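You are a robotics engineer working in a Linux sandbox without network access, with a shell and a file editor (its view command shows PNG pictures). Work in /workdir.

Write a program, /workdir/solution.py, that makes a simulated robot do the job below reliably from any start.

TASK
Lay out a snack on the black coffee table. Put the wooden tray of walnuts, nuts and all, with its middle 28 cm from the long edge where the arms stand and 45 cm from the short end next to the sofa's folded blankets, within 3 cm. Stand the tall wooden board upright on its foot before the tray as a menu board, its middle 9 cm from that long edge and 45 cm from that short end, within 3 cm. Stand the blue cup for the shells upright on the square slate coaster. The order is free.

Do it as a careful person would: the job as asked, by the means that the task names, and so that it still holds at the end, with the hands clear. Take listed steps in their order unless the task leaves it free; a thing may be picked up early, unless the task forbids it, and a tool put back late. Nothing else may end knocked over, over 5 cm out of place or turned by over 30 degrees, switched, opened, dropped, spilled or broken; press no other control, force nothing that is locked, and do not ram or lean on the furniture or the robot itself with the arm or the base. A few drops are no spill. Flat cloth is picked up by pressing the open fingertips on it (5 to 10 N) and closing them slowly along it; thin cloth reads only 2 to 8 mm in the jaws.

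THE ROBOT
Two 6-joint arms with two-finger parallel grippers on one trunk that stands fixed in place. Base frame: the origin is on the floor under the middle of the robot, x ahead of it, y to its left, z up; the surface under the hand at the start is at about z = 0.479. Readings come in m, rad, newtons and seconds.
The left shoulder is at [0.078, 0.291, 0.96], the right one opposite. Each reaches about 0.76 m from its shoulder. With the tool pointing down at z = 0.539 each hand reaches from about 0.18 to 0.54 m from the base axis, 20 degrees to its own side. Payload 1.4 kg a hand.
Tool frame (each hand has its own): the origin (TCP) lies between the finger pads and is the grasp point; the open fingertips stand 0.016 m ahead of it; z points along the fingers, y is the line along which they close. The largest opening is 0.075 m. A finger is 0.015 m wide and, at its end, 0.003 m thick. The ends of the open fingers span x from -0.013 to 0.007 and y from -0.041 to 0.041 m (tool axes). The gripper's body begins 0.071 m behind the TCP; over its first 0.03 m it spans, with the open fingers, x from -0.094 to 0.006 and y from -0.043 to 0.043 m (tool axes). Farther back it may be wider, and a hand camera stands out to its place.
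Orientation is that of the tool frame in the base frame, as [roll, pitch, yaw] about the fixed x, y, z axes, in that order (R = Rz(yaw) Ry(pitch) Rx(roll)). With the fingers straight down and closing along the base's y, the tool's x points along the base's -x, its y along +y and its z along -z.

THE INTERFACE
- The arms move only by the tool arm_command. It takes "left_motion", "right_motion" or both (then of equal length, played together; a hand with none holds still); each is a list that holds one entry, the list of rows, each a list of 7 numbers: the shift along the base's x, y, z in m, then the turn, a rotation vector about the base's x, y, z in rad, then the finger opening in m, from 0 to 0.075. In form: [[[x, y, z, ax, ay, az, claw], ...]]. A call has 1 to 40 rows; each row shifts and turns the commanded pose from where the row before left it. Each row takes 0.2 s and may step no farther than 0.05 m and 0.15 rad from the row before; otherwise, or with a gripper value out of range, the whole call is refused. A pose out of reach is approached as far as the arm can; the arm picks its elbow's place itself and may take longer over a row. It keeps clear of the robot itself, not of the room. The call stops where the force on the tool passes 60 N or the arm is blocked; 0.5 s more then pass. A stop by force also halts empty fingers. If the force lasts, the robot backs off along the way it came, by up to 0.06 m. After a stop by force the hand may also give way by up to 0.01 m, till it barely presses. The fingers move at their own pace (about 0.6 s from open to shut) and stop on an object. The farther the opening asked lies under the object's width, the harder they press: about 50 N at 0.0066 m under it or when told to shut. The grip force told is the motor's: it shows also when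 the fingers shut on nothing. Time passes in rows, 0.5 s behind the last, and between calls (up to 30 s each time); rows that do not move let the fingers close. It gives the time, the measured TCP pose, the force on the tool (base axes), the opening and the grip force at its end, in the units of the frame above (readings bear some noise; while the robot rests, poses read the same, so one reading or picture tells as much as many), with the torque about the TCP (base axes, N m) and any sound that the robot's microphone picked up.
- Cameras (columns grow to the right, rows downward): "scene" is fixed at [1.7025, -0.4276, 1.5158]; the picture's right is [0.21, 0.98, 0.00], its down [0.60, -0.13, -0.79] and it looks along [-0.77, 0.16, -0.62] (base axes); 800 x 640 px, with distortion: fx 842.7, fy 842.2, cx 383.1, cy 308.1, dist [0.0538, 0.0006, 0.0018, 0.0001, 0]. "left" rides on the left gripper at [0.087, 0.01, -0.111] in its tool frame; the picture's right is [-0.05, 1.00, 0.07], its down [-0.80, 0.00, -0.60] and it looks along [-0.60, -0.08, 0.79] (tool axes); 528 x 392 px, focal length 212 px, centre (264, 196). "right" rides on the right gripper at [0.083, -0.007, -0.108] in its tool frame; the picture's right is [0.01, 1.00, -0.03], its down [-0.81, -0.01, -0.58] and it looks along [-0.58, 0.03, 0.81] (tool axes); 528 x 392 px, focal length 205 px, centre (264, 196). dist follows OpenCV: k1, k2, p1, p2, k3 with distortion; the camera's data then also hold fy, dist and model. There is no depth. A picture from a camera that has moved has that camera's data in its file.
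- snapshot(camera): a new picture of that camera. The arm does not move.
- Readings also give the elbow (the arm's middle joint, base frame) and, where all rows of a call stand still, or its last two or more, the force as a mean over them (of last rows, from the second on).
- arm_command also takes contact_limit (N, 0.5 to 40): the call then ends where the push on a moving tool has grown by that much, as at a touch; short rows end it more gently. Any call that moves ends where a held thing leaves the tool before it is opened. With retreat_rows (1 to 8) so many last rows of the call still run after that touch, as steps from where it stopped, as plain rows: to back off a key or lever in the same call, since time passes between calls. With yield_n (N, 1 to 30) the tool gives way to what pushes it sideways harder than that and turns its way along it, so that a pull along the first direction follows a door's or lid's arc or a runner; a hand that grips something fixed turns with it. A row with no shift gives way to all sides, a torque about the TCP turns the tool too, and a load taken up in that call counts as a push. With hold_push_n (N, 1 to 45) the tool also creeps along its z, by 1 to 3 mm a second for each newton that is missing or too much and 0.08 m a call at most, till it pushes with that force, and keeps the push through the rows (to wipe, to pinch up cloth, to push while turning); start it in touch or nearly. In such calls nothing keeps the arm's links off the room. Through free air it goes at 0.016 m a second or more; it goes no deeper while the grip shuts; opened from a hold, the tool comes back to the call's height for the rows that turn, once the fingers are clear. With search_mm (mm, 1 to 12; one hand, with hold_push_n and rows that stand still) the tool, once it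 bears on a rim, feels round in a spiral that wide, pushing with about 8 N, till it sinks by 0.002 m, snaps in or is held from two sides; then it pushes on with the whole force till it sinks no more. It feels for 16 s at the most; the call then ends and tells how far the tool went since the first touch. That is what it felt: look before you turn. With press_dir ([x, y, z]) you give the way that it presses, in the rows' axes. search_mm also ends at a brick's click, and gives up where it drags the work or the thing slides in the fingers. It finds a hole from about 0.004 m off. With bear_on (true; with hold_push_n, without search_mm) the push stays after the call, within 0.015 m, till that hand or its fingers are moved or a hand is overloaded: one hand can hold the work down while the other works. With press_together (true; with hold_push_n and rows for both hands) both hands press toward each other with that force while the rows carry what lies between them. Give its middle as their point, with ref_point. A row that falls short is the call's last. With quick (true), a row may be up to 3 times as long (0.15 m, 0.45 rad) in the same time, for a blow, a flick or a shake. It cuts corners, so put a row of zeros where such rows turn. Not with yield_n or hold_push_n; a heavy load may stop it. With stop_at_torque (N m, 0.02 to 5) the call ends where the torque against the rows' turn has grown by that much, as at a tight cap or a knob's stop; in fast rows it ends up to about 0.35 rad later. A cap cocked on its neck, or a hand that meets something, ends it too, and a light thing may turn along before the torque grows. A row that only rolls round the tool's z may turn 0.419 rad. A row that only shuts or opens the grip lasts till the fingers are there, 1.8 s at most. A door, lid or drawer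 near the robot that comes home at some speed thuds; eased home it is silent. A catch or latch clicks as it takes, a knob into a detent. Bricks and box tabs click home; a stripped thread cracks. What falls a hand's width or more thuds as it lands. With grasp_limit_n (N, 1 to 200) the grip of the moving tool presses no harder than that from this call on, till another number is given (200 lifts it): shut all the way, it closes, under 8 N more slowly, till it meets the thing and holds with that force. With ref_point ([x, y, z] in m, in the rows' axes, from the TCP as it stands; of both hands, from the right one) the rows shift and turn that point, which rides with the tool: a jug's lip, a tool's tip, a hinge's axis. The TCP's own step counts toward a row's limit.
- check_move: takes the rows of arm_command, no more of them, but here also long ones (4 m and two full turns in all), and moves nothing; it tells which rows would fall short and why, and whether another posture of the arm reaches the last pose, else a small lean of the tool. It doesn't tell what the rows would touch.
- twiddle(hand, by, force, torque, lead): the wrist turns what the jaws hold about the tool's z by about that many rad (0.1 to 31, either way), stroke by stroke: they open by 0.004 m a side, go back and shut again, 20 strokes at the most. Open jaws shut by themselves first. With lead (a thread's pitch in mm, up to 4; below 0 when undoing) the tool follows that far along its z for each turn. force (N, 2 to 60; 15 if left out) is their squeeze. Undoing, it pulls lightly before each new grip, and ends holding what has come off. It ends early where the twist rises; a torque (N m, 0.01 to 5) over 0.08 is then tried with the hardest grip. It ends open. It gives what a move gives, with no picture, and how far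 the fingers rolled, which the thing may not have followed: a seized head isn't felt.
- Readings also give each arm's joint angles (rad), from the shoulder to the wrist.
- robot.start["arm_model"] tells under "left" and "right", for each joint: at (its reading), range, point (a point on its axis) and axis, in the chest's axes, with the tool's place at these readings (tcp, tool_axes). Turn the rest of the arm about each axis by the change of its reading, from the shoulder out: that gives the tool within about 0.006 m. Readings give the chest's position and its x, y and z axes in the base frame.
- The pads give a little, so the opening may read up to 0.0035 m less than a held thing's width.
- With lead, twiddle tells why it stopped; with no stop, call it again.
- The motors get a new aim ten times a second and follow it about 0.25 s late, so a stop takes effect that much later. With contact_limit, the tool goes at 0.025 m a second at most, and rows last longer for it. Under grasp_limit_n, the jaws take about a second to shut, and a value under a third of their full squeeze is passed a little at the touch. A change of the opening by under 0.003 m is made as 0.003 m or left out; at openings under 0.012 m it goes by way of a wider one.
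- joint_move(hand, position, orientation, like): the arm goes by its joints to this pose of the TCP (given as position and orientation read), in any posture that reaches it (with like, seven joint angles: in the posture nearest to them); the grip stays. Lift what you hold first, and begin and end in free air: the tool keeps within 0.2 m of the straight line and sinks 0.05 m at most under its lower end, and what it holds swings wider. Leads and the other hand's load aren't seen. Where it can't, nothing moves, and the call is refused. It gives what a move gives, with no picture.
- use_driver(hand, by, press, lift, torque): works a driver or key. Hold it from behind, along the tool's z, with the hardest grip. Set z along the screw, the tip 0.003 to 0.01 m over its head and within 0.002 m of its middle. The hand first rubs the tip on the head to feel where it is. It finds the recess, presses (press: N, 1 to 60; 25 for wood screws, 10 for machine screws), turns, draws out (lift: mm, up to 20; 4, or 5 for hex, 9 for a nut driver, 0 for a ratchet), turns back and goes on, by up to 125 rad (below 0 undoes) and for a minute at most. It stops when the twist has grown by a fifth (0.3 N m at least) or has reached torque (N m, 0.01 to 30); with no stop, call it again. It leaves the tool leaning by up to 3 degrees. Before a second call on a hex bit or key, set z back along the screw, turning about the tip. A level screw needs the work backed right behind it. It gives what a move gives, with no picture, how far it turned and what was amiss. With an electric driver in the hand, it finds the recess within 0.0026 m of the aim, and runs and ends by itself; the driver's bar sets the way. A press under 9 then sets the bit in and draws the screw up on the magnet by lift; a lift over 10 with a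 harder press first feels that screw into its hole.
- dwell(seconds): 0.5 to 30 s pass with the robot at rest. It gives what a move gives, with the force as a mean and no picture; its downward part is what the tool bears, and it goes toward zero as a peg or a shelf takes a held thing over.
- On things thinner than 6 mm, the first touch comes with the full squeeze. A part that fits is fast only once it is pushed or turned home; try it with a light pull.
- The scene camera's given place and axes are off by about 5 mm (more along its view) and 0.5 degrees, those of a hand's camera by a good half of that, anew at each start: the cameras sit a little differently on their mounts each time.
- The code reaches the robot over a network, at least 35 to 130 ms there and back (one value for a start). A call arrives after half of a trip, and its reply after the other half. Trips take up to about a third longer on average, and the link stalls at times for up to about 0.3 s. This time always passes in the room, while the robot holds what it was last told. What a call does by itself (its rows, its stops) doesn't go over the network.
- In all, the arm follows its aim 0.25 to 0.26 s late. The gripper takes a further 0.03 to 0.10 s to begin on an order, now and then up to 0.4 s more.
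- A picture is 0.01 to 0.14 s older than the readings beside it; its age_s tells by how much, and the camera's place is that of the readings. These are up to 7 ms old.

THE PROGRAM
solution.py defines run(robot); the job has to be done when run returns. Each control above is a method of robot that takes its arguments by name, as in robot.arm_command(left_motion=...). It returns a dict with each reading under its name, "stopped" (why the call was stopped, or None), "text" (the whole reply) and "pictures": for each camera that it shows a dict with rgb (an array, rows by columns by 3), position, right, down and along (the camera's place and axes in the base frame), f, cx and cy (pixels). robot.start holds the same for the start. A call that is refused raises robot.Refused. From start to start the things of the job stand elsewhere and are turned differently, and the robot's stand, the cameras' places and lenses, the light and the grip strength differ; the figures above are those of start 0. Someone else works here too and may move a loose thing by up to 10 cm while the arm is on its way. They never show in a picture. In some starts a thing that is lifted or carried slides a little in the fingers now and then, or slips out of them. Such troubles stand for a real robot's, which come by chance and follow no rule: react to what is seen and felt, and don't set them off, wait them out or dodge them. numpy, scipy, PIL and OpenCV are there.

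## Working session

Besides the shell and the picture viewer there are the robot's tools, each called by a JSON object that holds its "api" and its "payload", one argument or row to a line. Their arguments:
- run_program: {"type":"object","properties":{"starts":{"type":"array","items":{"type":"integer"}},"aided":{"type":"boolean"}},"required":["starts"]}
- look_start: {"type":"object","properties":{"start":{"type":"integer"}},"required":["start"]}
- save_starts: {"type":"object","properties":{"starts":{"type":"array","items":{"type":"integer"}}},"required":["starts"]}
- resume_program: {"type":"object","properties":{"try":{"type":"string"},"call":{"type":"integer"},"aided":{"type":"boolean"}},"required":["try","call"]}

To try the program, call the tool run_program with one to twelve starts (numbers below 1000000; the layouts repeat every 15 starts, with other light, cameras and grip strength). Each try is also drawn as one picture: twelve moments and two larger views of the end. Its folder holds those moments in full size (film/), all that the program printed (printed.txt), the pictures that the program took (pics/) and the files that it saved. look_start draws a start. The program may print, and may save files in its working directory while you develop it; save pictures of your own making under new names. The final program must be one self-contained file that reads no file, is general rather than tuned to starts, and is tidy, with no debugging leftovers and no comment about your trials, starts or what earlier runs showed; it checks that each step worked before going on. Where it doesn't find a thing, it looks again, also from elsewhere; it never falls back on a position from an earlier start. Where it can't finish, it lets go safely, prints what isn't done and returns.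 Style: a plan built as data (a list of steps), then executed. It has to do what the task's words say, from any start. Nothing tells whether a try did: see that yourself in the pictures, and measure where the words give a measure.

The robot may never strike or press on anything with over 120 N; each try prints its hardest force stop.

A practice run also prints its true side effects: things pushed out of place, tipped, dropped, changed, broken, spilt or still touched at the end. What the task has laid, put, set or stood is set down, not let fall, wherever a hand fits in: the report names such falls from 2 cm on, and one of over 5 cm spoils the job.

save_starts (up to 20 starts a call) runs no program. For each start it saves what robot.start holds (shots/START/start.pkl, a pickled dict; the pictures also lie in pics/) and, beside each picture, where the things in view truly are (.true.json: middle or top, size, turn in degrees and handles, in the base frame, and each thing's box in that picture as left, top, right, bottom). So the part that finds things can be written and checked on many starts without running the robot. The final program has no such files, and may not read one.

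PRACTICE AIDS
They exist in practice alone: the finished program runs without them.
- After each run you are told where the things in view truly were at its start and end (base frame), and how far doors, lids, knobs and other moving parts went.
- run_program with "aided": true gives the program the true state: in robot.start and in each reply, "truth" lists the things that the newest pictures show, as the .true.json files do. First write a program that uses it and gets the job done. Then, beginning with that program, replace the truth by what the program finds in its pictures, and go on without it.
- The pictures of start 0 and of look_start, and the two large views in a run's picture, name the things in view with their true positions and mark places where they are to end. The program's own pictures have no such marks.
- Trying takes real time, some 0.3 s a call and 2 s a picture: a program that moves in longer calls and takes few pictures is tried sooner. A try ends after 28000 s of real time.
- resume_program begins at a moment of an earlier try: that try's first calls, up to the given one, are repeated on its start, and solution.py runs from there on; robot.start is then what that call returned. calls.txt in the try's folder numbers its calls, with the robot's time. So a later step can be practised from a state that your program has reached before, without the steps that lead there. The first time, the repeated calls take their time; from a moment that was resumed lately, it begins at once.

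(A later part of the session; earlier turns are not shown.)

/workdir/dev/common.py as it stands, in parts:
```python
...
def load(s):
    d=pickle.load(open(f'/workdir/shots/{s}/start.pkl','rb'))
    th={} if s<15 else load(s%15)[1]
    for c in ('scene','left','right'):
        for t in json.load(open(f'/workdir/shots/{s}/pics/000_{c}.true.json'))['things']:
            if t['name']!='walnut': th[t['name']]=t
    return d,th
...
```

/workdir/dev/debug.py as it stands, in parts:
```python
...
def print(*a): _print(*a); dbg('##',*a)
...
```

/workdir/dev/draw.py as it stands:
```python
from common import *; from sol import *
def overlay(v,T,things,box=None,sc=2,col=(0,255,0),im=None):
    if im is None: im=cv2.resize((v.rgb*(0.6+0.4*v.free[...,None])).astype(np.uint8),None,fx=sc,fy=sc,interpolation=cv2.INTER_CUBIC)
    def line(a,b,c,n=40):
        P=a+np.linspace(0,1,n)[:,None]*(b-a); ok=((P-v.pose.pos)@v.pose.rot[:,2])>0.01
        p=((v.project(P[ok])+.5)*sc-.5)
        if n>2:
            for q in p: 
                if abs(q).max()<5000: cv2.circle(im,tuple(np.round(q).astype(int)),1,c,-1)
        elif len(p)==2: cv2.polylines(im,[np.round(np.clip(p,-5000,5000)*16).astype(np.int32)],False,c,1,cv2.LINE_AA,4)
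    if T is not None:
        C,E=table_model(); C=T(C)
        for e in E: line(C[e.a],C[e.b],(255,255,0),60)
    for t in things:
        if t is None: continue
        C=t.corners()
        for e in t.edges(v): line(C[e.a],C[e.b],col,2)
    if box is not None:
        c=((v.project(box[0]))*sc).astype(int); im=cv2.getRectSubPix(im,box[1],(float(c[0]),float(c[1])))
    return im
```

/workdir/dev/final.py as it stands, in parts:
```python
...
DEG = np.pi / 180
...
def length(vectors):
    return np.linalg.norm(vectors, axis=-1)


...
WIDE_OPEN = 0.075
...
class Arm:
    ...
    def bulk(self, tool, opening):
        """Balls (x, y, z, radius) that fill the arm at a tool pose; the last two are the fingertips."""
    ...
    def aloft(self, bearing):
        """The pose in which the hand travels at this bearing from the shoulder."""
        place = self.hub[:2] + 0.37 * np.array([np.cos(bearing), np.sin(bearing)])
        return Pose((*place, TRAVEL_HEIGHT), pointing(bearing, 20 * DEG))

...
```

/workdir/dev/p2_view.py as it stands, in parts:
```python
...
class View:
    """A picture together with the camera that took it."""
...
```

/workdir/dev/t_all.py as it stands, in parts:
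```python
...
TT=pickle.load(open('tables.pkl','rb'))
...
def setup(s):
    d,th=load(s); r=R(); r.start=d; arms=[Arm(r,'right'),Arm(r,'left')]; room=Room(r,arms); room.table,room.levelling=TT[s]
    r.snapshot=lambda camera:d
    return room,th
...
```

{"api": "run_program", "payload": {
  "starts": [63,72,83,95,122,126,157,12,27,59],
  "aided": true
}}

```text
start 63: the program ran to its end; ended at 238 s after 204 calls; force stops 0; side effects: none; picture: runs/022_start63/film.png
truly, at the start (base frame, m): nut tray middle [0.551, -0.244, 0.503], turned -94.0 degrees; coffee table top top [0.608, -0.152, 0.488], turned -94.0 degrees; bread board on its foot middle [0.539, 0.315, 0.66], turned -4.0 degrees; stoneware cup middle [0.375, -0.387, 0.53], turned 173.0 degrees; slate coaster middle [0.293, -0.218, 0.49], turned -75.0 degrees; walnut middle [0.503, -0.306, 0.509], turned 26.0 degrees; walnut middle [0.506, -0.262, 0.509], turned -14.0 degrees; walnut middle [0.546, -0.309, 0.509], turned -174.0 degrees; walnut middle [0.551, -0.266, 0.509], turned 146.0 degrees; walnut middle [0.509, -0.218, 0.509], turned -54.0 degrees; key fob middle [0.683, -0.289, 0.57], turned -94.0 degrees; walnut middle [0.59, -0.313, 0.509], turned -14.0 degrees; walnut middle [0.553, -0.222, 0.509], turned 106.0 degrees; walnut middle [0.594, -0.269, 0.51], turned -54.0 degrees; walnut middle [0.513, -0.174, 0.51], turned -94.0 degrees; walnut middle [0.597, -0.225, 0.509], turned -94.0 degrees
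truly, at the end (base frame, m): nut tray middle [0.541, 0.008, 0.503], turned -93.0 degrees; coffee table top top [0.608, -0.152, 0.488], turned -94.0 degrees; bread board on its foot middle [0.351, 0.017, 0.66], turned -95.0 degrees; stoneware cup middle [0.292, -0.215, 0.536], turned 176.0 degrees; slate coaster middle [0.294, -0.217, 0.49], turned -75.0 degrees
truly, parts that move: keepsake box hasp turns from 0 (shut) to 100 (open) degrees: -0 at the start, -0 to -0 on the way, -0 at the end
tray: done, 3 mm from its mark
cup: done, 1 mm from its mark
board: done, 7 mm from its mark

start 72: the program ran to its end; ended at 352 s after 303 calls; force stops 0; side effects: none; picture: runs/022_start72/film.png
truly, at the start (base frame, m): nut tray middle [0.61, -0.184, 0.492], turned -95.0 degrees; coffee table top top [0.668, -0.093, 0.477], turned -95.0 degrees; bread board on its foot middle [0.57, 0.362, 0.661], turned -5.0 degrees; stoneware cup middle [0.333, -0.245, 0.52], turned -16.0 degrees; slate coaster middle [0.469, -0.135, 0.48], turned -87.0 degrees; picture book middle [0.445, -0.518, 0.482], turned -100.0 degrees
truly, at the end (base frame, m): nut tray middle [0.592, 0.066, 0.492], turned -95.0 degrees; coffee table top top [0.668, -0.093, 0.477], turned -95.0 degrees; bread board on its foot middle [0.41, 0.082, 0.661], turned -95.0 degrees; stoneware cup middle [0.468, -0.135, 0.526], turned -18.0 degrees; slate coaster middle [0.469, -0.135, 0.48], turned -87.0 degrees
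truly, parts that move: keepsake box hasp turns from 0 (shut) to 100 (open) degrees: -0 at the start, -0 to -0 on the way, -0 at the end
board: the board has slid in the fingers; looking again
tray: done, 10 mm from its mark
cup: done, 3 mm from its mark
board: done, 2 mm from its mark

start 83: the program ran to its end; ended at 370 s after 307 calls; force stops 0; side effects: none; picture: runs/022_start83/film.png
truly, at the start (base frame, m): nut tray middle [0.611, -0.116, 0.498], turned -84.0 degrees; coffee table top top [0.65, -0.016, 0.483], turned -84.0 degrees; bread board on its foot middle [0.392, 0.409, 0.66], turned 6.0 degrees; stoneware cup middle [0.479, -0.25, 0.526], turned 72.0 degrees; slate coaster middle [0.427, -0.089, 0.486], turned 42.0 degrees; walnut middle [0.57, -0.143, 0.505], turned -4.0 degrees; walnut middle [0.565, -0.099, 0.504], turned -44.0 degrees; walnut middle [0.575, -0.187, 0.505], turned 36.0 degrees; walnut middle [0.56, -0.055, 0.505], turned -84.0 degrees; walnut middle [0.609, -0.094, 0.505], turned 116.0 degrees; walnut middle [0.615, -0.138, 0.505], turned 156.0 degrees; walnut middle [0.618, -0.182, 0.505], turned -164.0 degrees; walnut middle [0.604, -0.05, 0.505], turned 76.0 degrees; walnut middle [0.658, -0.133, 0.505], turned -44.0 degrees; walnut middle [0.652, -0.09, 0.505], turned -84.0 degrees; walnut middle [0.662, -0.177, 0.505], turned -4.0 degrees
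truly, at the end (base frame, m): nut tray middle [0.554, 0.129, 0.498], turned -83.0 degrees; coffee table top top [0.65, -0.016, 0.483], turned -84.0 degrees; bread board on its foot middle [0.369, 0.108, 0.66], turned -84.0 degrees; stoneware cup middle [0.427, -0.088, 0.532], turned 72.0 degrees; slate coaster middle [0.427, -0.089, 0.486], turned 42.0 degrees
truly, parts that move: keepsake box hasp turns from 0 (shut) to 100 (open) degrees: -0 at the start, -0 to -0 on the way, -0 at the end
tray: the right arm stopped in row 4 (right hand): the held thing left the tool; the commanded pose is now the measured one; looking again
cup: the cup is not under the hand; looking again
tray: done, 3 mm from its mark
cup: done, 1 mm from its mark
board: done, 8 mm from its mark

start 95: the program ran to its end; ended at 226 s after 195 calls; force stops 0; side effects: none; picture: runs/022_start95/film.png
truly, at the start (base frame, m): nut tray middle [0.551, -0.132, 0.491], turned -84.0 degrees; coffee table top top [0.59, -0.032, 0.476], turned -84.0 degrees; bread board on its foot middle [0.33, 0.43, 0.647], turned 6.0 degrees; stoneware cup middle [0.339, -0.306, 0.518], turned -91.0 degrees; slate coaster middle [0.376, -0.18, 0.479], turned -103.0 degrees; walnut middle [0.504, -0.115, 0.498], turned -44.0 degrees; walnut middle [0.509, -0.159, 0.498], turned -4.0 degrees; walnut middle [0.5, -0.071, 0.499], turned -84.0 degrees; walnut middle [0.515, -0.203, 0.498], turned 36.0 degrees; walnut middle [0.548, -0.11, 0.498], turned 116.0 degrees; walnut middle [0.554, -0.154, 0.498], turned 156.0 degrees; walnut middle [0.543, -0.066, 0.498], turned 76.0 degrees; walnut middle [0.558, -0.197, 0.498], turned -164.0 degrees; watch middle [0.653, -0.021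, 0.561], turned -84.0 degrees; keepsake box hasp middle [0.64, -0.014, 0.533], turned to -0.0 degrees (shut 0.0, open 100.0); walnut middle [0.592, -0.106, 0.498], turned -84.0 degrees
truly, at the end (base frame, m): nut tray middle [0.489, 0.118, 0.491], turned -84.0 degrees; coffee table top top [0.59, -0.032, 0.476], turned -84.0 degrees; bread board on its foot middle [0.305, 0.092, 0.647], turned -84.0 degrees; stoneware cup middle [0.377, -0.18, 0.524], turned -88.0 degrees; slate coaster middle [0.378, -0.179, 0.479], turned -103.0 degrees
truly, parts that move: keepsake box hasp turns from 0 (shut) to 100 (open) degrees: -0 at the start, -0 to -0 on the way, -0 at the end
tray: done, 9 mm from its mark
cup: done, 2 mm from its mark
board: done, 8 mm from its mark

start 122: the program ran to its end; ended at 234 s after 163 calls; force stops 0; side effects: none; picture: runs/022_start122/film.png
truly, at the start (base frame, m): nut tray middle [0.552, -0.24, 0.496], turned -94.0 degrees; coffee table top top [0.608, -0.148, 0.481], turned -94.0 degrees; bread board on its foot middle [0.462, 0.278, 0.661], turned -4.0 degrees; stoneware cup middle [0.314, -0.293, 0.524], turned -147.0 degrees; slate coaster middle [0.383, -0.158, 0.484], turned 65.0 degrees; picture book middle [0.381, -0.542, 0.486], turned -83.0 degrees
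truly, at the end (base frame, m): nut tray middle [0.552, -0.24, 0.496], turned -94.0 degrees; coffee table top top [0.608, -0.148, 0.481], turned -94.0 degrees; bread board on its foot middle [0.355, 0.022, 0.661], turned -94.0 degrees; stoneware cup middle [0.387, -0.161, 0.529], turned -147.0 degrees; slate coaster middle [0.383, -0.158, 0.484], turned 65.0 degrees
truly, parts that move: keepsake box hasp turns from 0 (shut) to 100 (open) degrees: -0 at the start, -0 to -0 on the way, -0 at the end
tray: no hand has a clear way to move the tray
cup: the cup is not under the hand; looking again
tray: no hand has a clear way to move the tray
tray: no hand has a clear way to move the tray
tray: NOT done
cup: done, 2 mm from its mark
board: done, 12 mm from its mark

start 126: the program ran to its end; ended at 268 s after 216 calls; force stops 0; side effects: none; picture: runs/022_start126/film.png
truly, at the start (base frame, m): nut tray middle [0.534, -0.221, 0.501], turned -89.0 degrees; coffee table top top [0.583, -0.125, 0.486], turned -89.0 degrees; bread board on its foot middle [0.392, 0.365, 0.658], turned 1.0 degrees; stoneware cup middle [0.285, -0.358, 0.529], turned -87.0 degrees; slate coaster middle [0.334, -0.202, 0.489], turned 60.0 degrees; walnut middle [0.49, -0.199, 0.507], turned -49.0 degrees; walnut middle [0.49, -0.155, 0.508], turned -89.0 degrees; walnut middle [0.491, -0.243, 0.508], turned -9.0 degrees; walnut middle [0.492, -0.288, 0.508], turned 31.0 degrees; walnut middle [0.534, -0.199, 0.508], turned 111.0 degrees; walnut middle [0.534, -0.155, 0.508], turned 71.0 degrees; walnut middle [0.536, -0.243, 0.508], turned 151.0 degrees; watch middle [0.633, -0.155, 0.579], turned -94.0 degrees; walnut middle [0.535, -0.287, 0.508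], turned -169.0 degrees; keepsake box hasp middle [0.621, -0.146, 0.549], turned to -0.0 degrees (shut 0.0, open 100.0); walnut middle [0.578, -0.154, 0.508], turned -129.0 degrees
truly, at the end (base frame, m): nut tray middle [0.504, 0.03, 0.501], turned -90.0 degrees; coffee table top top [0.583, -0.125, 0.486], turned -89.0 degrees; bread board on its foot middle [0.309, 0.027, 0.658], turned -90.0 degrees; stoneware cup middle [0.331, -0.203, 0.535], turned -79.0 degrees; slate coaster middle [0.334, -0.202, 0.489], turned 60.0 degrees
truly, parts that move: keepsake box hasp turns from 0 (shut) to 100 (open) degrees: -0 at the start, -0 to -0 on the way, -0 at the end
cup: the cup is not under the hand; looking again
tray: done, 5 mm from its mark
cup: done, 1 mm from its mark
board: done, 11 mm from its mark

start 157: the program ran to its end; ended at 242 s after 206 calls; force stops 0; side effects: none; picture: runs/022_start157/film.png
truly, at the start (base frame, m): nut tray middle [0.519, -0.189, 0.499], turned -92.0 degrees; coffee table top top [0.571, -0.095, 0.484], turned -92.0 degrees; bread board on its foot middle [0.508, 0.241, 0.674], turned -2.0 degrees; stoneware cup middle [0.369, -0.32, 0.529], turned 29.0 degrees; slate coaster middle [0.31, -0.158, 0.487], turned -5.0 degrees; walnut middle [0.474, -0.209, 0.506], turned -12.0 degrees; walnut middle [0.475, -0.165, 0.505], turned -52.0 degrees; walnut middle [0.473, -0.254, 0.506], turned 28.0 degrees; walnut middle [0.477, -0.121, 0.506], turned -92.0 degrees; walnut middle [0.519, -0.211, 0.506], turned 148.0 degrees; walnut middle [0.519, -0.167, 0.506], turned 108.0 degrees; walnut middle [0.516, -0.254, 0.506], turned -172.0 degrees; walnut middle [0.521, -0.122, 0.506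], turned 68.0 degrees; key fob middle [0.647, -0.235, 0.571], turned -92.0 degrees; walnut middle [0.562, -0.212, 0.506], turned -52.0 degrees; watch middle [0.631, -0.093, 0.572], turned -92.0 degrees
truly, at the end (base frame, m): nut tray middle [0.494, 0.064, 0.499], turned -92.0 degrees; coffee table top top [0.571, -0.095, 0.484], turned -92.0 degrees; bread board on its foot middle [0.301, 0.07, 0.674], turned -91.0 degrees; stoneware cup middle [0.316, -0.151, 0.534], turned 36.0 degrees; slate coaster middle [0.31, -0.158, 0.487], turned -5.0 degrees
truly, parts that move: keepsake box hasp turns from 0 (shut) to 100 (open) degrees: -0 at the start, -0 to -0 on the way, -0 at the end
tray: done, 5 mm from its mark
cup: done, 10 mm from its mark
board: done, 14 mm from its mark

start 12: the program ran to its end; ended at 332 s after 293 calls; force stops 0; side effects: none; picture: runs/022_start12/film.png
truly, at the start (base frame, m): nut tray middle [0.61, -0.184, 0.492], turned -95.0 degrees; coffee table top top [0.668, -0.093, 0.477], turned -95.0 degrees; bread board on its foot middle [0.57, 0.362, 0.661], turned -5.0 degrees; stoneware cup middle [0.333, -0.245, 0.52], turned -16.0 degrees; slate coaster middle [0.469, -0.135, 0.48], turned -87.0 degrees; walnut middle [0.564, -0.202, 0.499], turned -15.0 degrees; walnut middle [0.568, -0.158, 0.499], turned -55.0 degrees; walnut middle [0.561, -0.246, 0.499], turned 25.0 degrees; walnut middle [0.572, -0.114, 0.499], turned -95.0 degrees; walnut middle [0.609, -0.206, 0.499], turned 145.0 degrees; walnut middle [0.611, -0.162, 0.499], turned 105.0 degrees; walnut middle [0.604, -0.249, 0.499], turned -175.0 degrees; walnut middle [0.616, -0.118, 0.499], turned 65.0 degrees; walnut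 middle [0.652, -0.209, 0.499], turned -55.0 degrees; walnut middle [0.655, -0.166, 0.499], turned -95.0 degrees; walnut middle [0.648, -0.253, 0.499], turned -15.0 degrees
truly, at the end (base frame, m): nut tray middle [0.593, 0.065, 0.492], turned -94.0 degrees; coffee table top top [0.668, -0.093, 0.477], turned -95.0 degrees; bread board on its foot middle [0.407, 0.076, 0.661], turned -95.0 degrees; stoneware cup middle [0.473, -0.129, 0.526], turned -27.0 degrees; slate coaster middle [0.475, -0.133, 0.48], turned -87.0 degrees
truly, parts that move: keepsake box hasp turns from 0 (shut) to 100 (open) degrees: -0 at the start, -0 to -0 on the way, -0 at the end
cup: the cup is not under the hand; looking again
tray: done, 8 mm from its mark
cup: done, 5 mm from its mark
board: done, 6 mm from its mark

start 27: the program ran to its end; ended at 332 s after 275 calls; force stops 0; side effects: none; picture: runs/022_start27/film.png
truly, at the start (base frame, m): nut tray middle [0.61, -0.184, 0.492], turned -95.0 degrees; coffee table top top [0.668, -0.093, 0.477], turned -95.0 degrees; bread board on its foot middle [0.57, 0.362, 0.661], turned -5.0 degrees; stoneware cup middle [0.333, -0.245, 0.52], turned -16.0 degrees; slate coaster middle [0.469, -0.135, 0.48], turned -87.0 degrees; picture book middle [0.445, -0.518, 0.482], turned -100.0 degrees
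truly, at the end (base frame, m): nut tray middle [0.592, 0.069, 0.492], turned -95.0 degrees; coffee table top top [0.668, -0.093, 0.477], turned -95.0 degrees; bread board on its foot middle [0.414, 0.078, 0.661], turned -95.0 degrees; stoneware cup middle [0.468, -0.134, 0.526], turned -17.0 degrees; slate coaster middle [0.469, -0.135, 0.48], turned -87.0 degrees
truly, parts that move: keepsake box hasp turns from 0 (shut) to 100 (open) degrees: -0 at the start, -0 to -0 on the way, -0 at the end
tray: done, 12 mm from its mark
cup: done, 0 mm from its mark
board: done, 8 mm from its mark

start 59: the program ran to its end; ended at 353 s after 318 calls; force stops 0; side effects: none; picture: runs/022_start59/film.png
truly, at the start (base frame, m): nut tray middle [0.602, -0.183, 0.505], turned -92.0 degrees; coffee table top top [0.655, -0.089, 0.49], turned -92.0 degrees; bread board on its foot middle [0.448, 0.382, 0.68], turned -2.0 degrees; stoneware cup middle [0.337, -0.327, 0.532], turned 91.0 degrees; slate coaster middle [0.436, -0.155, 0.493], turned 52.0 degrees; walnut middle [0.557, -0.204, 0.512], turned -12.0 degrees; walnut middle [0.556, -0.248, 0.512], turned 28.0 degrees; walnut middle [0.559, -0.16, 0.511], turned -52.0 degrees; walnut middle [0.56, -0.115, 0.512], turned -92.0 degrees
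truly, at the end (base frame, m): nut tray middle [0.578, 0.065, 0.505], turned -91.0 degrees; coffee table top top [0.655, -0.089, 0.49], turned -92.0 degrees; bread board on its foot middle [0.388, 0.068, 0.68], turned -91.0 degrees; stoneware cup middle [0.437, -0.155, 0.538], turned 98.0 degrees; slate coaster middle [0.436, -0.155, 0.493], turned 52.0 degrees
truly, parts that move: keepsake box hasp turns from 0 (shut) to 100 (open) degrees: -0 at the start, -0 to -0 on the way, -0 at the end
tray: the tray has slid in the fingers; looking again
cup: the cup is not under the hand; looking again
tray: done, 1 mm from its mark
cup: done, 4 mm from its mark
board: done, 6 mm from its mark
```

```bash
cd /workdir && head -30 runs/022_start122/dbg.txt | cut -c1-200; for s in 83 122 126 12 59; do echo == $s; grep -B5 -A6 "not under" runs/022_start$s/dbg.txt | cut -c1-170; done; cat dev/show.py dev/debug.py
```

```text
found box [-29.9  34.    0. ] [251.4 310.5  85.1] 0.369
found board [-170.   411.4    0. ] [ 78.4 216.8 351.8] 0.543
found cup [-286.9 -162.9    0. ] [77. 77. 87.] 0.536
found tray [ 190.9 -127.1    0. ] [150. 200.  30.] 0.312
  loc [ 4.2 -5.2  6.9] [-2.4 -5.  -4.6] [28.8 10.6 28.8 10.6]
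  loc [ 5.1 -7.2 -2.8] [-2.7 -4.4 -0. ] [28.6  8.3 28.6  8.3]
  loc [4.3 6.6 0.1] [ 1.9 -4.2 -4.7] [22.6 20.7 27.3 12.8] V[3]
doubt box 0.93 0.04 0.369 (array([183.5,  14.7,   0. ]), 0.5215453784377915) V[5]
doubt cup 0.999 0.313 0.536 (array([-283.9, -166. ,    0. ]), 0.3020124970636875)
doubt tray 0.414 0.000265 0.312 (array([254.7, -57.3,   0. ]), 0.2584918413285596)
found coaster [-222.9  -28.4    0. ] [91.  91.   5.8] 0.732 V[6]
STEP tray miss 396 V[7]
direct inf right 0
stopover inf
direct inf right 0
stopover inf
direct inf right 0
stopover inf
## tray: no hand has a clear way to move the tray
STEP cup miss 149 V[8]
direct 0.00848 right 0
 plan cup right [-222.9  -28.4    5.8] False [-16.8  25.8  79. ] 14.3 [87, 83]
  loc [7.8 4.3 8.2] [ 1.7 -4.6 -4.6] [32.9 33.2 32.9 15.7] V[9]
  sight [-0.6 -0.2 -0. ] 0.0825 0.543 V[11]
  loc [8.3 2.7 8.2] [ 1.6 -4.7 -4.6] [24.9 24.7]
  sight [-2.2 -6.7  0. ] 0.0682 0.0255 V[13]
  * free t 60.1 w 38.1 est [-287.4 -163.1   43.5] tilt 0.0 TRUE [-194. -179.   43.] tilt 0 low 0
## cup: the cup is not under the hand; looking again
doubt cup 1 0 0.536 (array([-196.9, -178.8,    0. ]), 0.4572506423175181)
STEP cup miss 152 V[14]
== 83
  loc [-0.3  5.7  0.3] [-0.5  0.2 -1.5] [41.3 41.3 41.2 41.3] V[81]
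  sight [-2.   0.   0.1] 0.128 0.632 V[83]
  loc [-0.2  7.   0.9] [-0.6  0.2 -1.4] [35. 35.]
  sight [-2.4 -6.8 -0.1] 0.121 0.00195 V[85]
  * free t 218 w 38 est [-195.9 -212.9   43.7] tilt 0.0 TRUE [-130.7 -143.1   43. ] tilt 0 low 0
## cup: the cup is not under the hand; looking again
doubt cup 0.999 0 0.452 (array([-129.6, -142. ,    0. ]), 0.42121782485739706)
STEP cup miss 140 V[86]
direct 0.263 right 0
 plan cup right [-231.   -47.6    6. ] False [-16.9 -25.9  79.3] 14.3 [44, 77]
  loc [4.2 3.  3.6] [-0.4  1.  -2. ] [37.1 37.  37.  36.8] V[87]
  sight [-1.7 -0.1  0.1] 0.423 0.55 V[89]
== 122
  loc [7.8 4.3 8.2] [ 1.7 -4.6 -4.6] [32.9 33.2 32.9 15.7] V[9]
  sight [-0.6 -0.2 -0. ] 0.0825 0.543 V[11]
  loc [8.3 2.7 8.2] [ 1.6 -4.7 -4.6] [24.9 24.7]
  sight [-2.2 -6.7  0. ] 0.0682 0.0255 V[13]
  * free t 60.1 w 38.1 est [-287.4 -163.1   43.5] tilt 0.0 TRUE [-194. -179.   43.] tilt 0 low 0
## cup: the cup is not under the hand; looking again
doubt cup 1 0 0.536 (array([-196.9, -178.8,    0. ]), 0.4572506423175181)
STEP cup miss 152 V[14]
direct 0.07 right 0
 plan cup right [-222.9  -28.4    5.8] False [-16.8 -25.8  79. ] 14.3 [81, 82]
  loc [12.9  0.9  5.1] [ 0.7 -6.3 -4.9] [36.7 36.6 36.7 10.1] V[15]
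  sight [ 0.8 -0.3 -0.1] 0.122 0.571 V[17]
== 126
  loc [-15.1 -10.5  -9.3] [ 2.8 -0.2 -4.7] [34.4 34.4 34.3 15. ] V[30]
  sight [-1.4  0.5  0.2] 0.159 0.62 V[32]
  loc [-14.7  -7.6 -10.8] [ 2.8 -0.7 -4.9] [29.1 29.3]
  sight [-2.3  2.3 -0.2] 0.196 0.0195 V[34]
  * free t 111 w 37.6 est [-300.6 -228.7   43.5] tilt 0.0 TRUE [-249.2 -235.7   43. ] tilt 0 low 0
## cup: the cup is not under the hand; looking again
doubt cup 0.999 0.0742 0.572 (array([-246.1, -235.4,    0. ]), 0.5589238319789377)
STEP cup miss 162 V[35]
direct 0.103 right 0
 plan cup right [-250.9  -73.2    5.9] False [-24.6  18.5  79. ] 14.3 [88, 90]
  loc [-17.3 -12.   -5.1] [ 1.8  0.4 -4.9] [35.4 35.2 35.4 33.7] V[36]
  sight [-1.5 -0.4  0.1] 0.24 0.602 V[38]
== 12
  loc [-19.   -4.   17.5] [-1.4 -4.6 -0.5] [37.5 37.4 37.4 31.5] V[66]
  sight [-1.7 -0.2  0.1] 0.102 0.428 V[68]
  loc [-15.2  -3.2  16.3] [-1.6 -4.7 -0.1] [28. 29.]
  sight [5.8 2.8 0. ] 0.0922 0.00375 V[70]
  * free t 165 w 38.1 est [-322.6 -176.7   43.9] tilt 0.0 TRUE [-273.1 -228.7   43. ] tilt 0 low 0
## cup: the cup is not under the hand; looking again
doubt cup 0.999 0.0251 0.514 (array([-272.8, -224.8,    0. ]), 0.531649113278524)
STEP cup miss 186 V[71]
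direct 0.0774 right 0
 plan cup right [-195.2  -55.2    5.9] False [-16.9 -26.   79.7] 14.3 [78, 63]
  loc [-14.4  -2.2  21.5] [-2.3 -2.5 -0.4] [36.  36.  35.7 35.8] V[72]
  sight [-2.  -0.2  0.2] 0.623 0.637 V[74]
== 59
  loc [2.  1.8 8.2] [-0.3 -5.7 -2.8] [37.3 30.9 37.3 18.8] V[75]
  sight [-1.3  0.3  0.1] 0.147 0.529 V[77]
  loc [2.5 4.1 6.6] [-0.4 -5.7 -2.8] [29.5 29.7]
  sight [-1.3 -3.7 -0.1] 0.164 0.0255 V[79]
  * free t 209 w 38.2 est [-309.6 -245.3   42.9] tilt 0.0 TRUE [-243.9 -264.7   42. ] tilt 0 low 0
## cup: the cup is not under the hand; looking again
doubt cup 0.999 0.0176 0.51 (array([-243.8, -261.3,    0. ]), 0.47215628721866176)
STEP cup miss 193 V[80]
direct 0.0572 right 0
 plan cup right [-216.9  -70.9    5.9] False [-16.7 -25.4  77.8] 14.3 [83, 78]
  loc [ 2.6 -1.9  8.5] [-1.2 -6.  -2.7] [38.1 38.1 38.1 18. ] V[81]
  sight [-0.5  0.1  0. ] 0.192 0.624 V[83]
import sys,glob,os,pickle
from draw import *
from PIL import Image
def views(run):
    run=sorted(glob.glob(f'/workdir/runs/{run}*'))[0]
    out={}
    with open(run+'/views.pkl','rb') as f:
        while True:
            try: r=pickle.load(f); out[r[0]]=r
            except EOFError: break
    cache=run+'/sums.pkl'
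    if os.path.exists(cache): sums=pickle.load(open(cache,'rb'))
    else:
        sums={int(np.array(Image.open(p).convert('RGB')).astype(int).sum()):p for p in sorted(glob.glob(run+'/pics/*.png'))}
        try: pickle.dump(sums,open(cache,'wb'))
        except Exception: pass
    return out,sums
def pic(p):
    j=json.load(open(p[:-4]+'.json')); j['rgb']=np.array(Image.open(p).convert('RGB')); return j
def get(vs,n):
    out,sums=vs; _,tag,s,cp,free,T,things,thing=out[n]
    v=View(pic(sums[s])); v.pose=Pose(*cp); v.free=np.unpackbits(free)[:v.free.size].reshape(v.free.shape).astype(np.float32)
    mk=lambda t:Thing(t[0],Pose(t[1],t[2]),t[3])
    return v,Pose(*T),[mk(t) for t in things],thing and mk(thing),tag,sums[s]
if __name__=='__main__':
    vs=views(sys.argv[1]); ims=[]
    for n in sys.argv[2:]:
        v,T,things,thing,tag,p=get(vs,int(n))
        scene=v.rgb.shape[1]>600
        im=overlay(v,T,things,sc=1.5)
        if thing: im=overlay(v,None,[thing],sc=1.5,col=(255,0,255),im=im)
        if scene:
            c=(v.project(T((-0.15,0.05,0.1)))*1.5); im=cv2.getRectSubPix(im,(792,588),(float(c[0]),float(c[1])))
        cv2.putText(im,f'{n} {tag} {os.path.basename(p)}',(5,15),0,.5,(255,255,255),1); ims.append(im)
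    if len(ims)>1 and len(ims)%2: ims.append(0*ims[0])
    save('show.png',np.vstack([np.hstack(ims[i:i+2]) for i in range(0,len(ims),2)]))


# ---- debug
import pickle
np.set_printoptions(precision=1,suppress=True,linewidth=200)
_N={'tray':'nut tray','board':'bread board on its foot','cup':'stoneware cup','coaster':'slate coaster'}
_cnt=[0]; _last=[]
def dbg(*a):
    with open('dbg.txt','a') as f: f.write(' '.join('%.3g'%x if isinstance(x,(float,np.floating)) else str(x) for x in a)+(' V%s'%_last if _last else '')+'\n')
    _last.clear()
_print=print
def print(*a): _print(*a); dbg('##',*a)
def dbg_view(tag,v,room,thing=None):
    _cnt[0]+=1
    with open('views.pkl','ab') as f:
        pickle.dump((_cnt[0],tag,int(v.rgb.astype(int).sum()),(v.pose.pos,v.pose.rot),np.packbits(v.free>0),(room.table.pos,room.table.rot),[(t.name,t.pose.pos,t.pose.rot,t.size) for t in room.things.values()],thing and (thing.name,thing.pose.pos,thing.pose.rot,thing.size)),f)
    if thing or tag=='review': _last.append(_cnt[0])
def dbg_truth(tag,tr):
    arm=tr.arm; t=tr.room.things.get(tr.name); s=''
    if t is not None:
        p=arm.tool@tr.grasp.inverse() if not arm.opening else t.pose
        s='est %s tilt %.1f'%(1000*tr.room.table.inverse()(p(UP*t.size[2]/2)),p.tilt/DEG)
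    if 'truth' in arm.robot.start:
        T=([Pose.level(*x['top'],(x['yaw']+90)*DEG) for x in arm.robot.start['truth'] if x['name']=='coffee table top']+[tr.room.table])[0]
        for x in arm.robot.snapshot(camera=arm.side)['truth']:
            if x['name']==_N[tr.name]: s+=' TRUE %s tilt %s low %.0f'%(1000*T.inverse()(x['centre']),x['tilt'],1000*(x['foot_top_z'][0]-T.pos[2]))
    dbg('  *',tag,'t',arm.reply['clock'],'w',arm.width*1000,s)
def dbg_end(robot):
    robot.snapshot(camera='scene')

def dbg_call(arm,rows,reply):
    c=arm.command
    for r in rows: c=Pose(c.pos+r[:3],turn(r[3:6])@c.rot)
    with open('moves.txt','a') as f:
        f.write('%.1f %s n%d read-cmd %s %s lee %.0f F %s w %.1f | %s\n'%(reply['clock'],arm.side,len(rows),(arm.read.pos-c.pos)*1000,turn_vector(arm.read.rot@c.rot.T)/DEG,arm.posture(c)[0]*1000,reply[arm.side+'_ft_force'],arm.width*1000,reply['text'].split('clock')[0].replace('\n',' ')))
    with open('texts.txt','a') as f: f.write(reply['text']+'\n\n')
```

```bash
cd /workdir/dev && ls ../runs/022_start122/pics | head -12; OMP_NUM_THREADS=1 python3 show.py 022_start122 3 5 6 7
```

```text
000_left.json
000_left.png
000_right.json
000_right.png
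000_scene.json
000_scene.png
007_scene.json
007_scene.png
008_scene.json
008_scene.png
011_right.json
011_right.png
```

View /workdir/view/show.png

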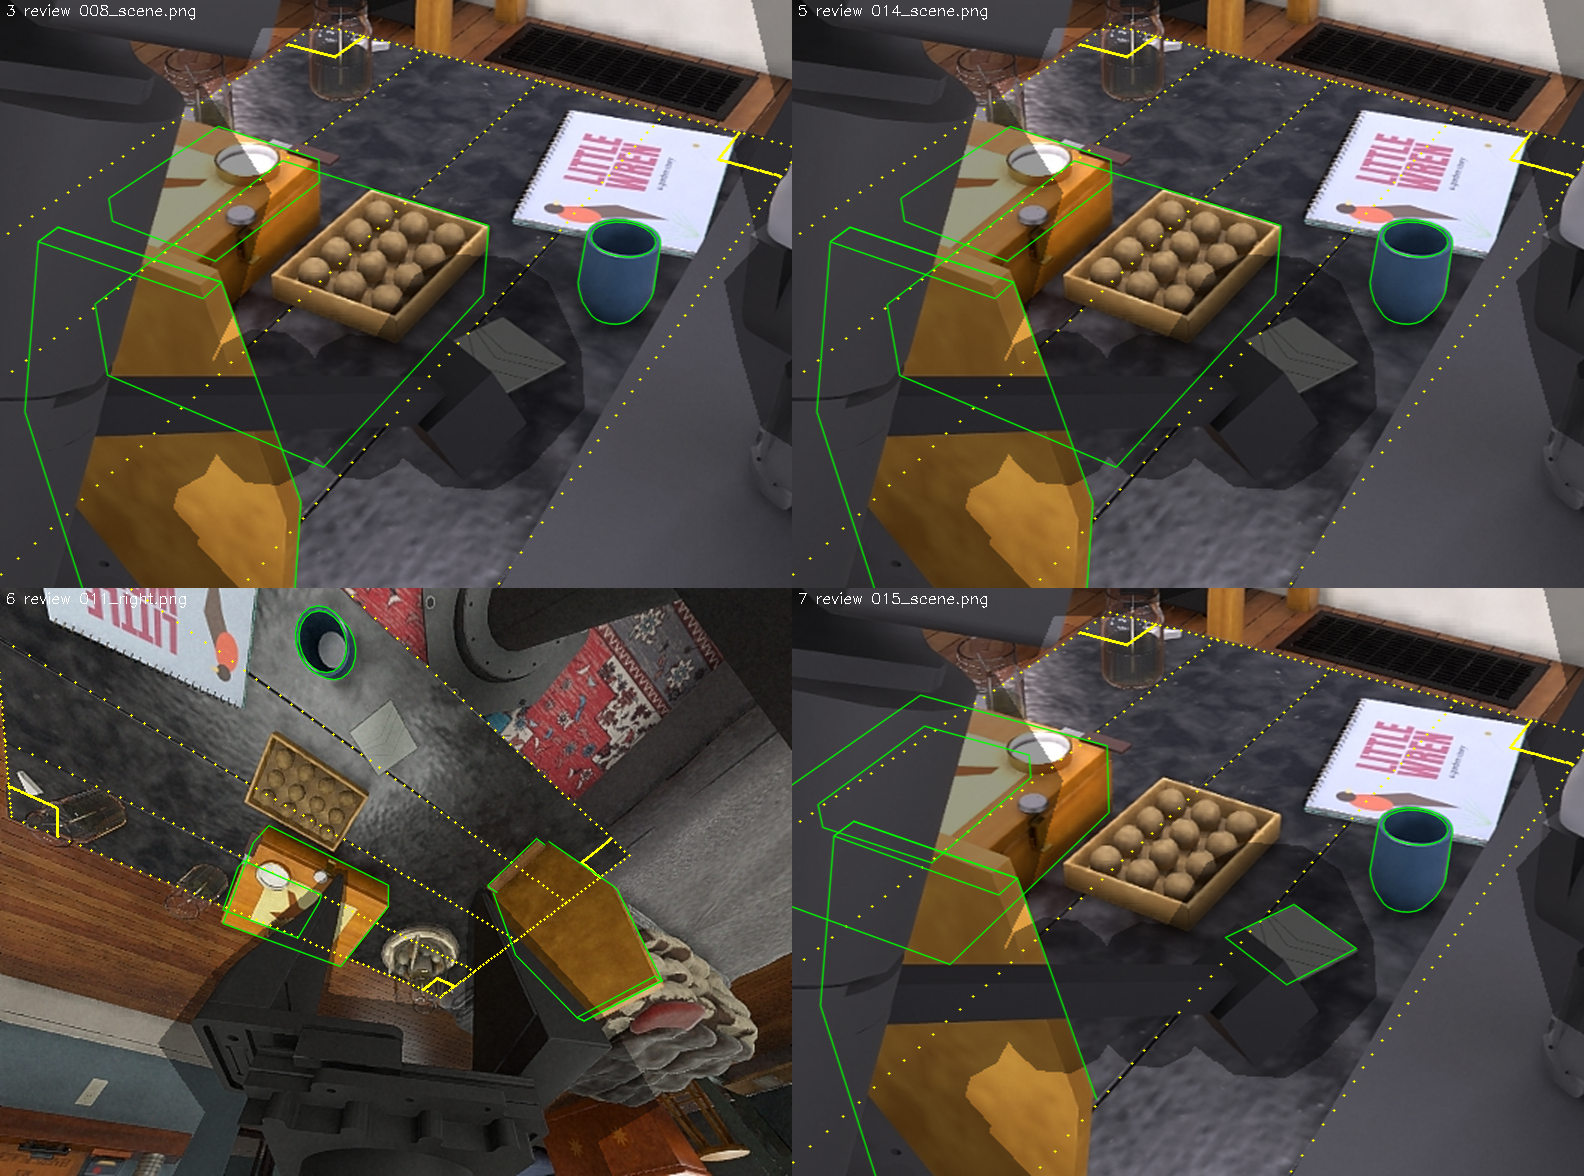

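```bash
cd /workdir/dev && cat > t_park.py <<'E'
from t_all import *
np.set_printoptions(precision=2)
B=np.array([-20,0,20,35,50,65,80,95,110,125,140])
print(B)
def hidden(arm,view,tool,pts):
    balls=arm.bulk(tool,WIDE_OPEN); rays=pts-view.pose.pos; rays/=length(rays)[:,None]
    c=balls[:,:3]-view.pose.pos; al=rays@c.T; d=np.sqrt(np.maximum((c**2).sum(1)-al**2,0))
    return ((d<balls[:,3]+.006)&(al>0)).any(1).mean()
for s in sorted(TT):
    room,th=setup(s); v=View(room.robot.start['pictures']['scene'])
    pts=room.table(np.array(list(itertools.product(np.arange(-.34,.3,.04),np.arange(-.35,.6,.04),(0,))) +list(itertools.product(np.arange(-.34,0,.04),np.arange(.1,.6,.04),(0.3,)))))
    for arm in room.arms:
        h=np.array([hidden(arm,v,arm.aloft(b*DEG*np.sign(arm.hub[1])),pts) for b in B])
        if h[5]>.03: print(s,v.pose.pos,arm.side,(100*h).round().astype(int))
print(arm.limits/DEG, room.arms[0].limits/DEG, arm.hub)
P=np.array([load(s)[0]['pictures']['scene']['position'] for s in sorted(TT)]); print(P[P[:,0]<.9])
E
OMP_NUM_THREADS=1 python3 t_park.py
```

```text
[-20   0  20  35  50  65  80  95 110 125 140]
122 [0.06 0.76 1.25] left [ 0  1  6 19 38 57 98  0  0  0  0]
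[[-148.  173.]
 [ -88.  118.]
 [   2.  175.]
 [ -88.   88.]
 [   2.  178.]
 [-118.  118.]] [[-148.  173.]
 [ -88.  118.]
 [   2.  175.]
 [ -88.   88.]
 [   2.  178.]
 [-118.  118.]] [0.06 0.3  0.96]
[[ 0.35  0.12  2.17]
 [ 0.87 -0.88  1.55]
 [ 0.43  0.08  1.83]
 [ 0.62 -0.29  1.83]
 [ 0.06  0.76  1.25]]
```

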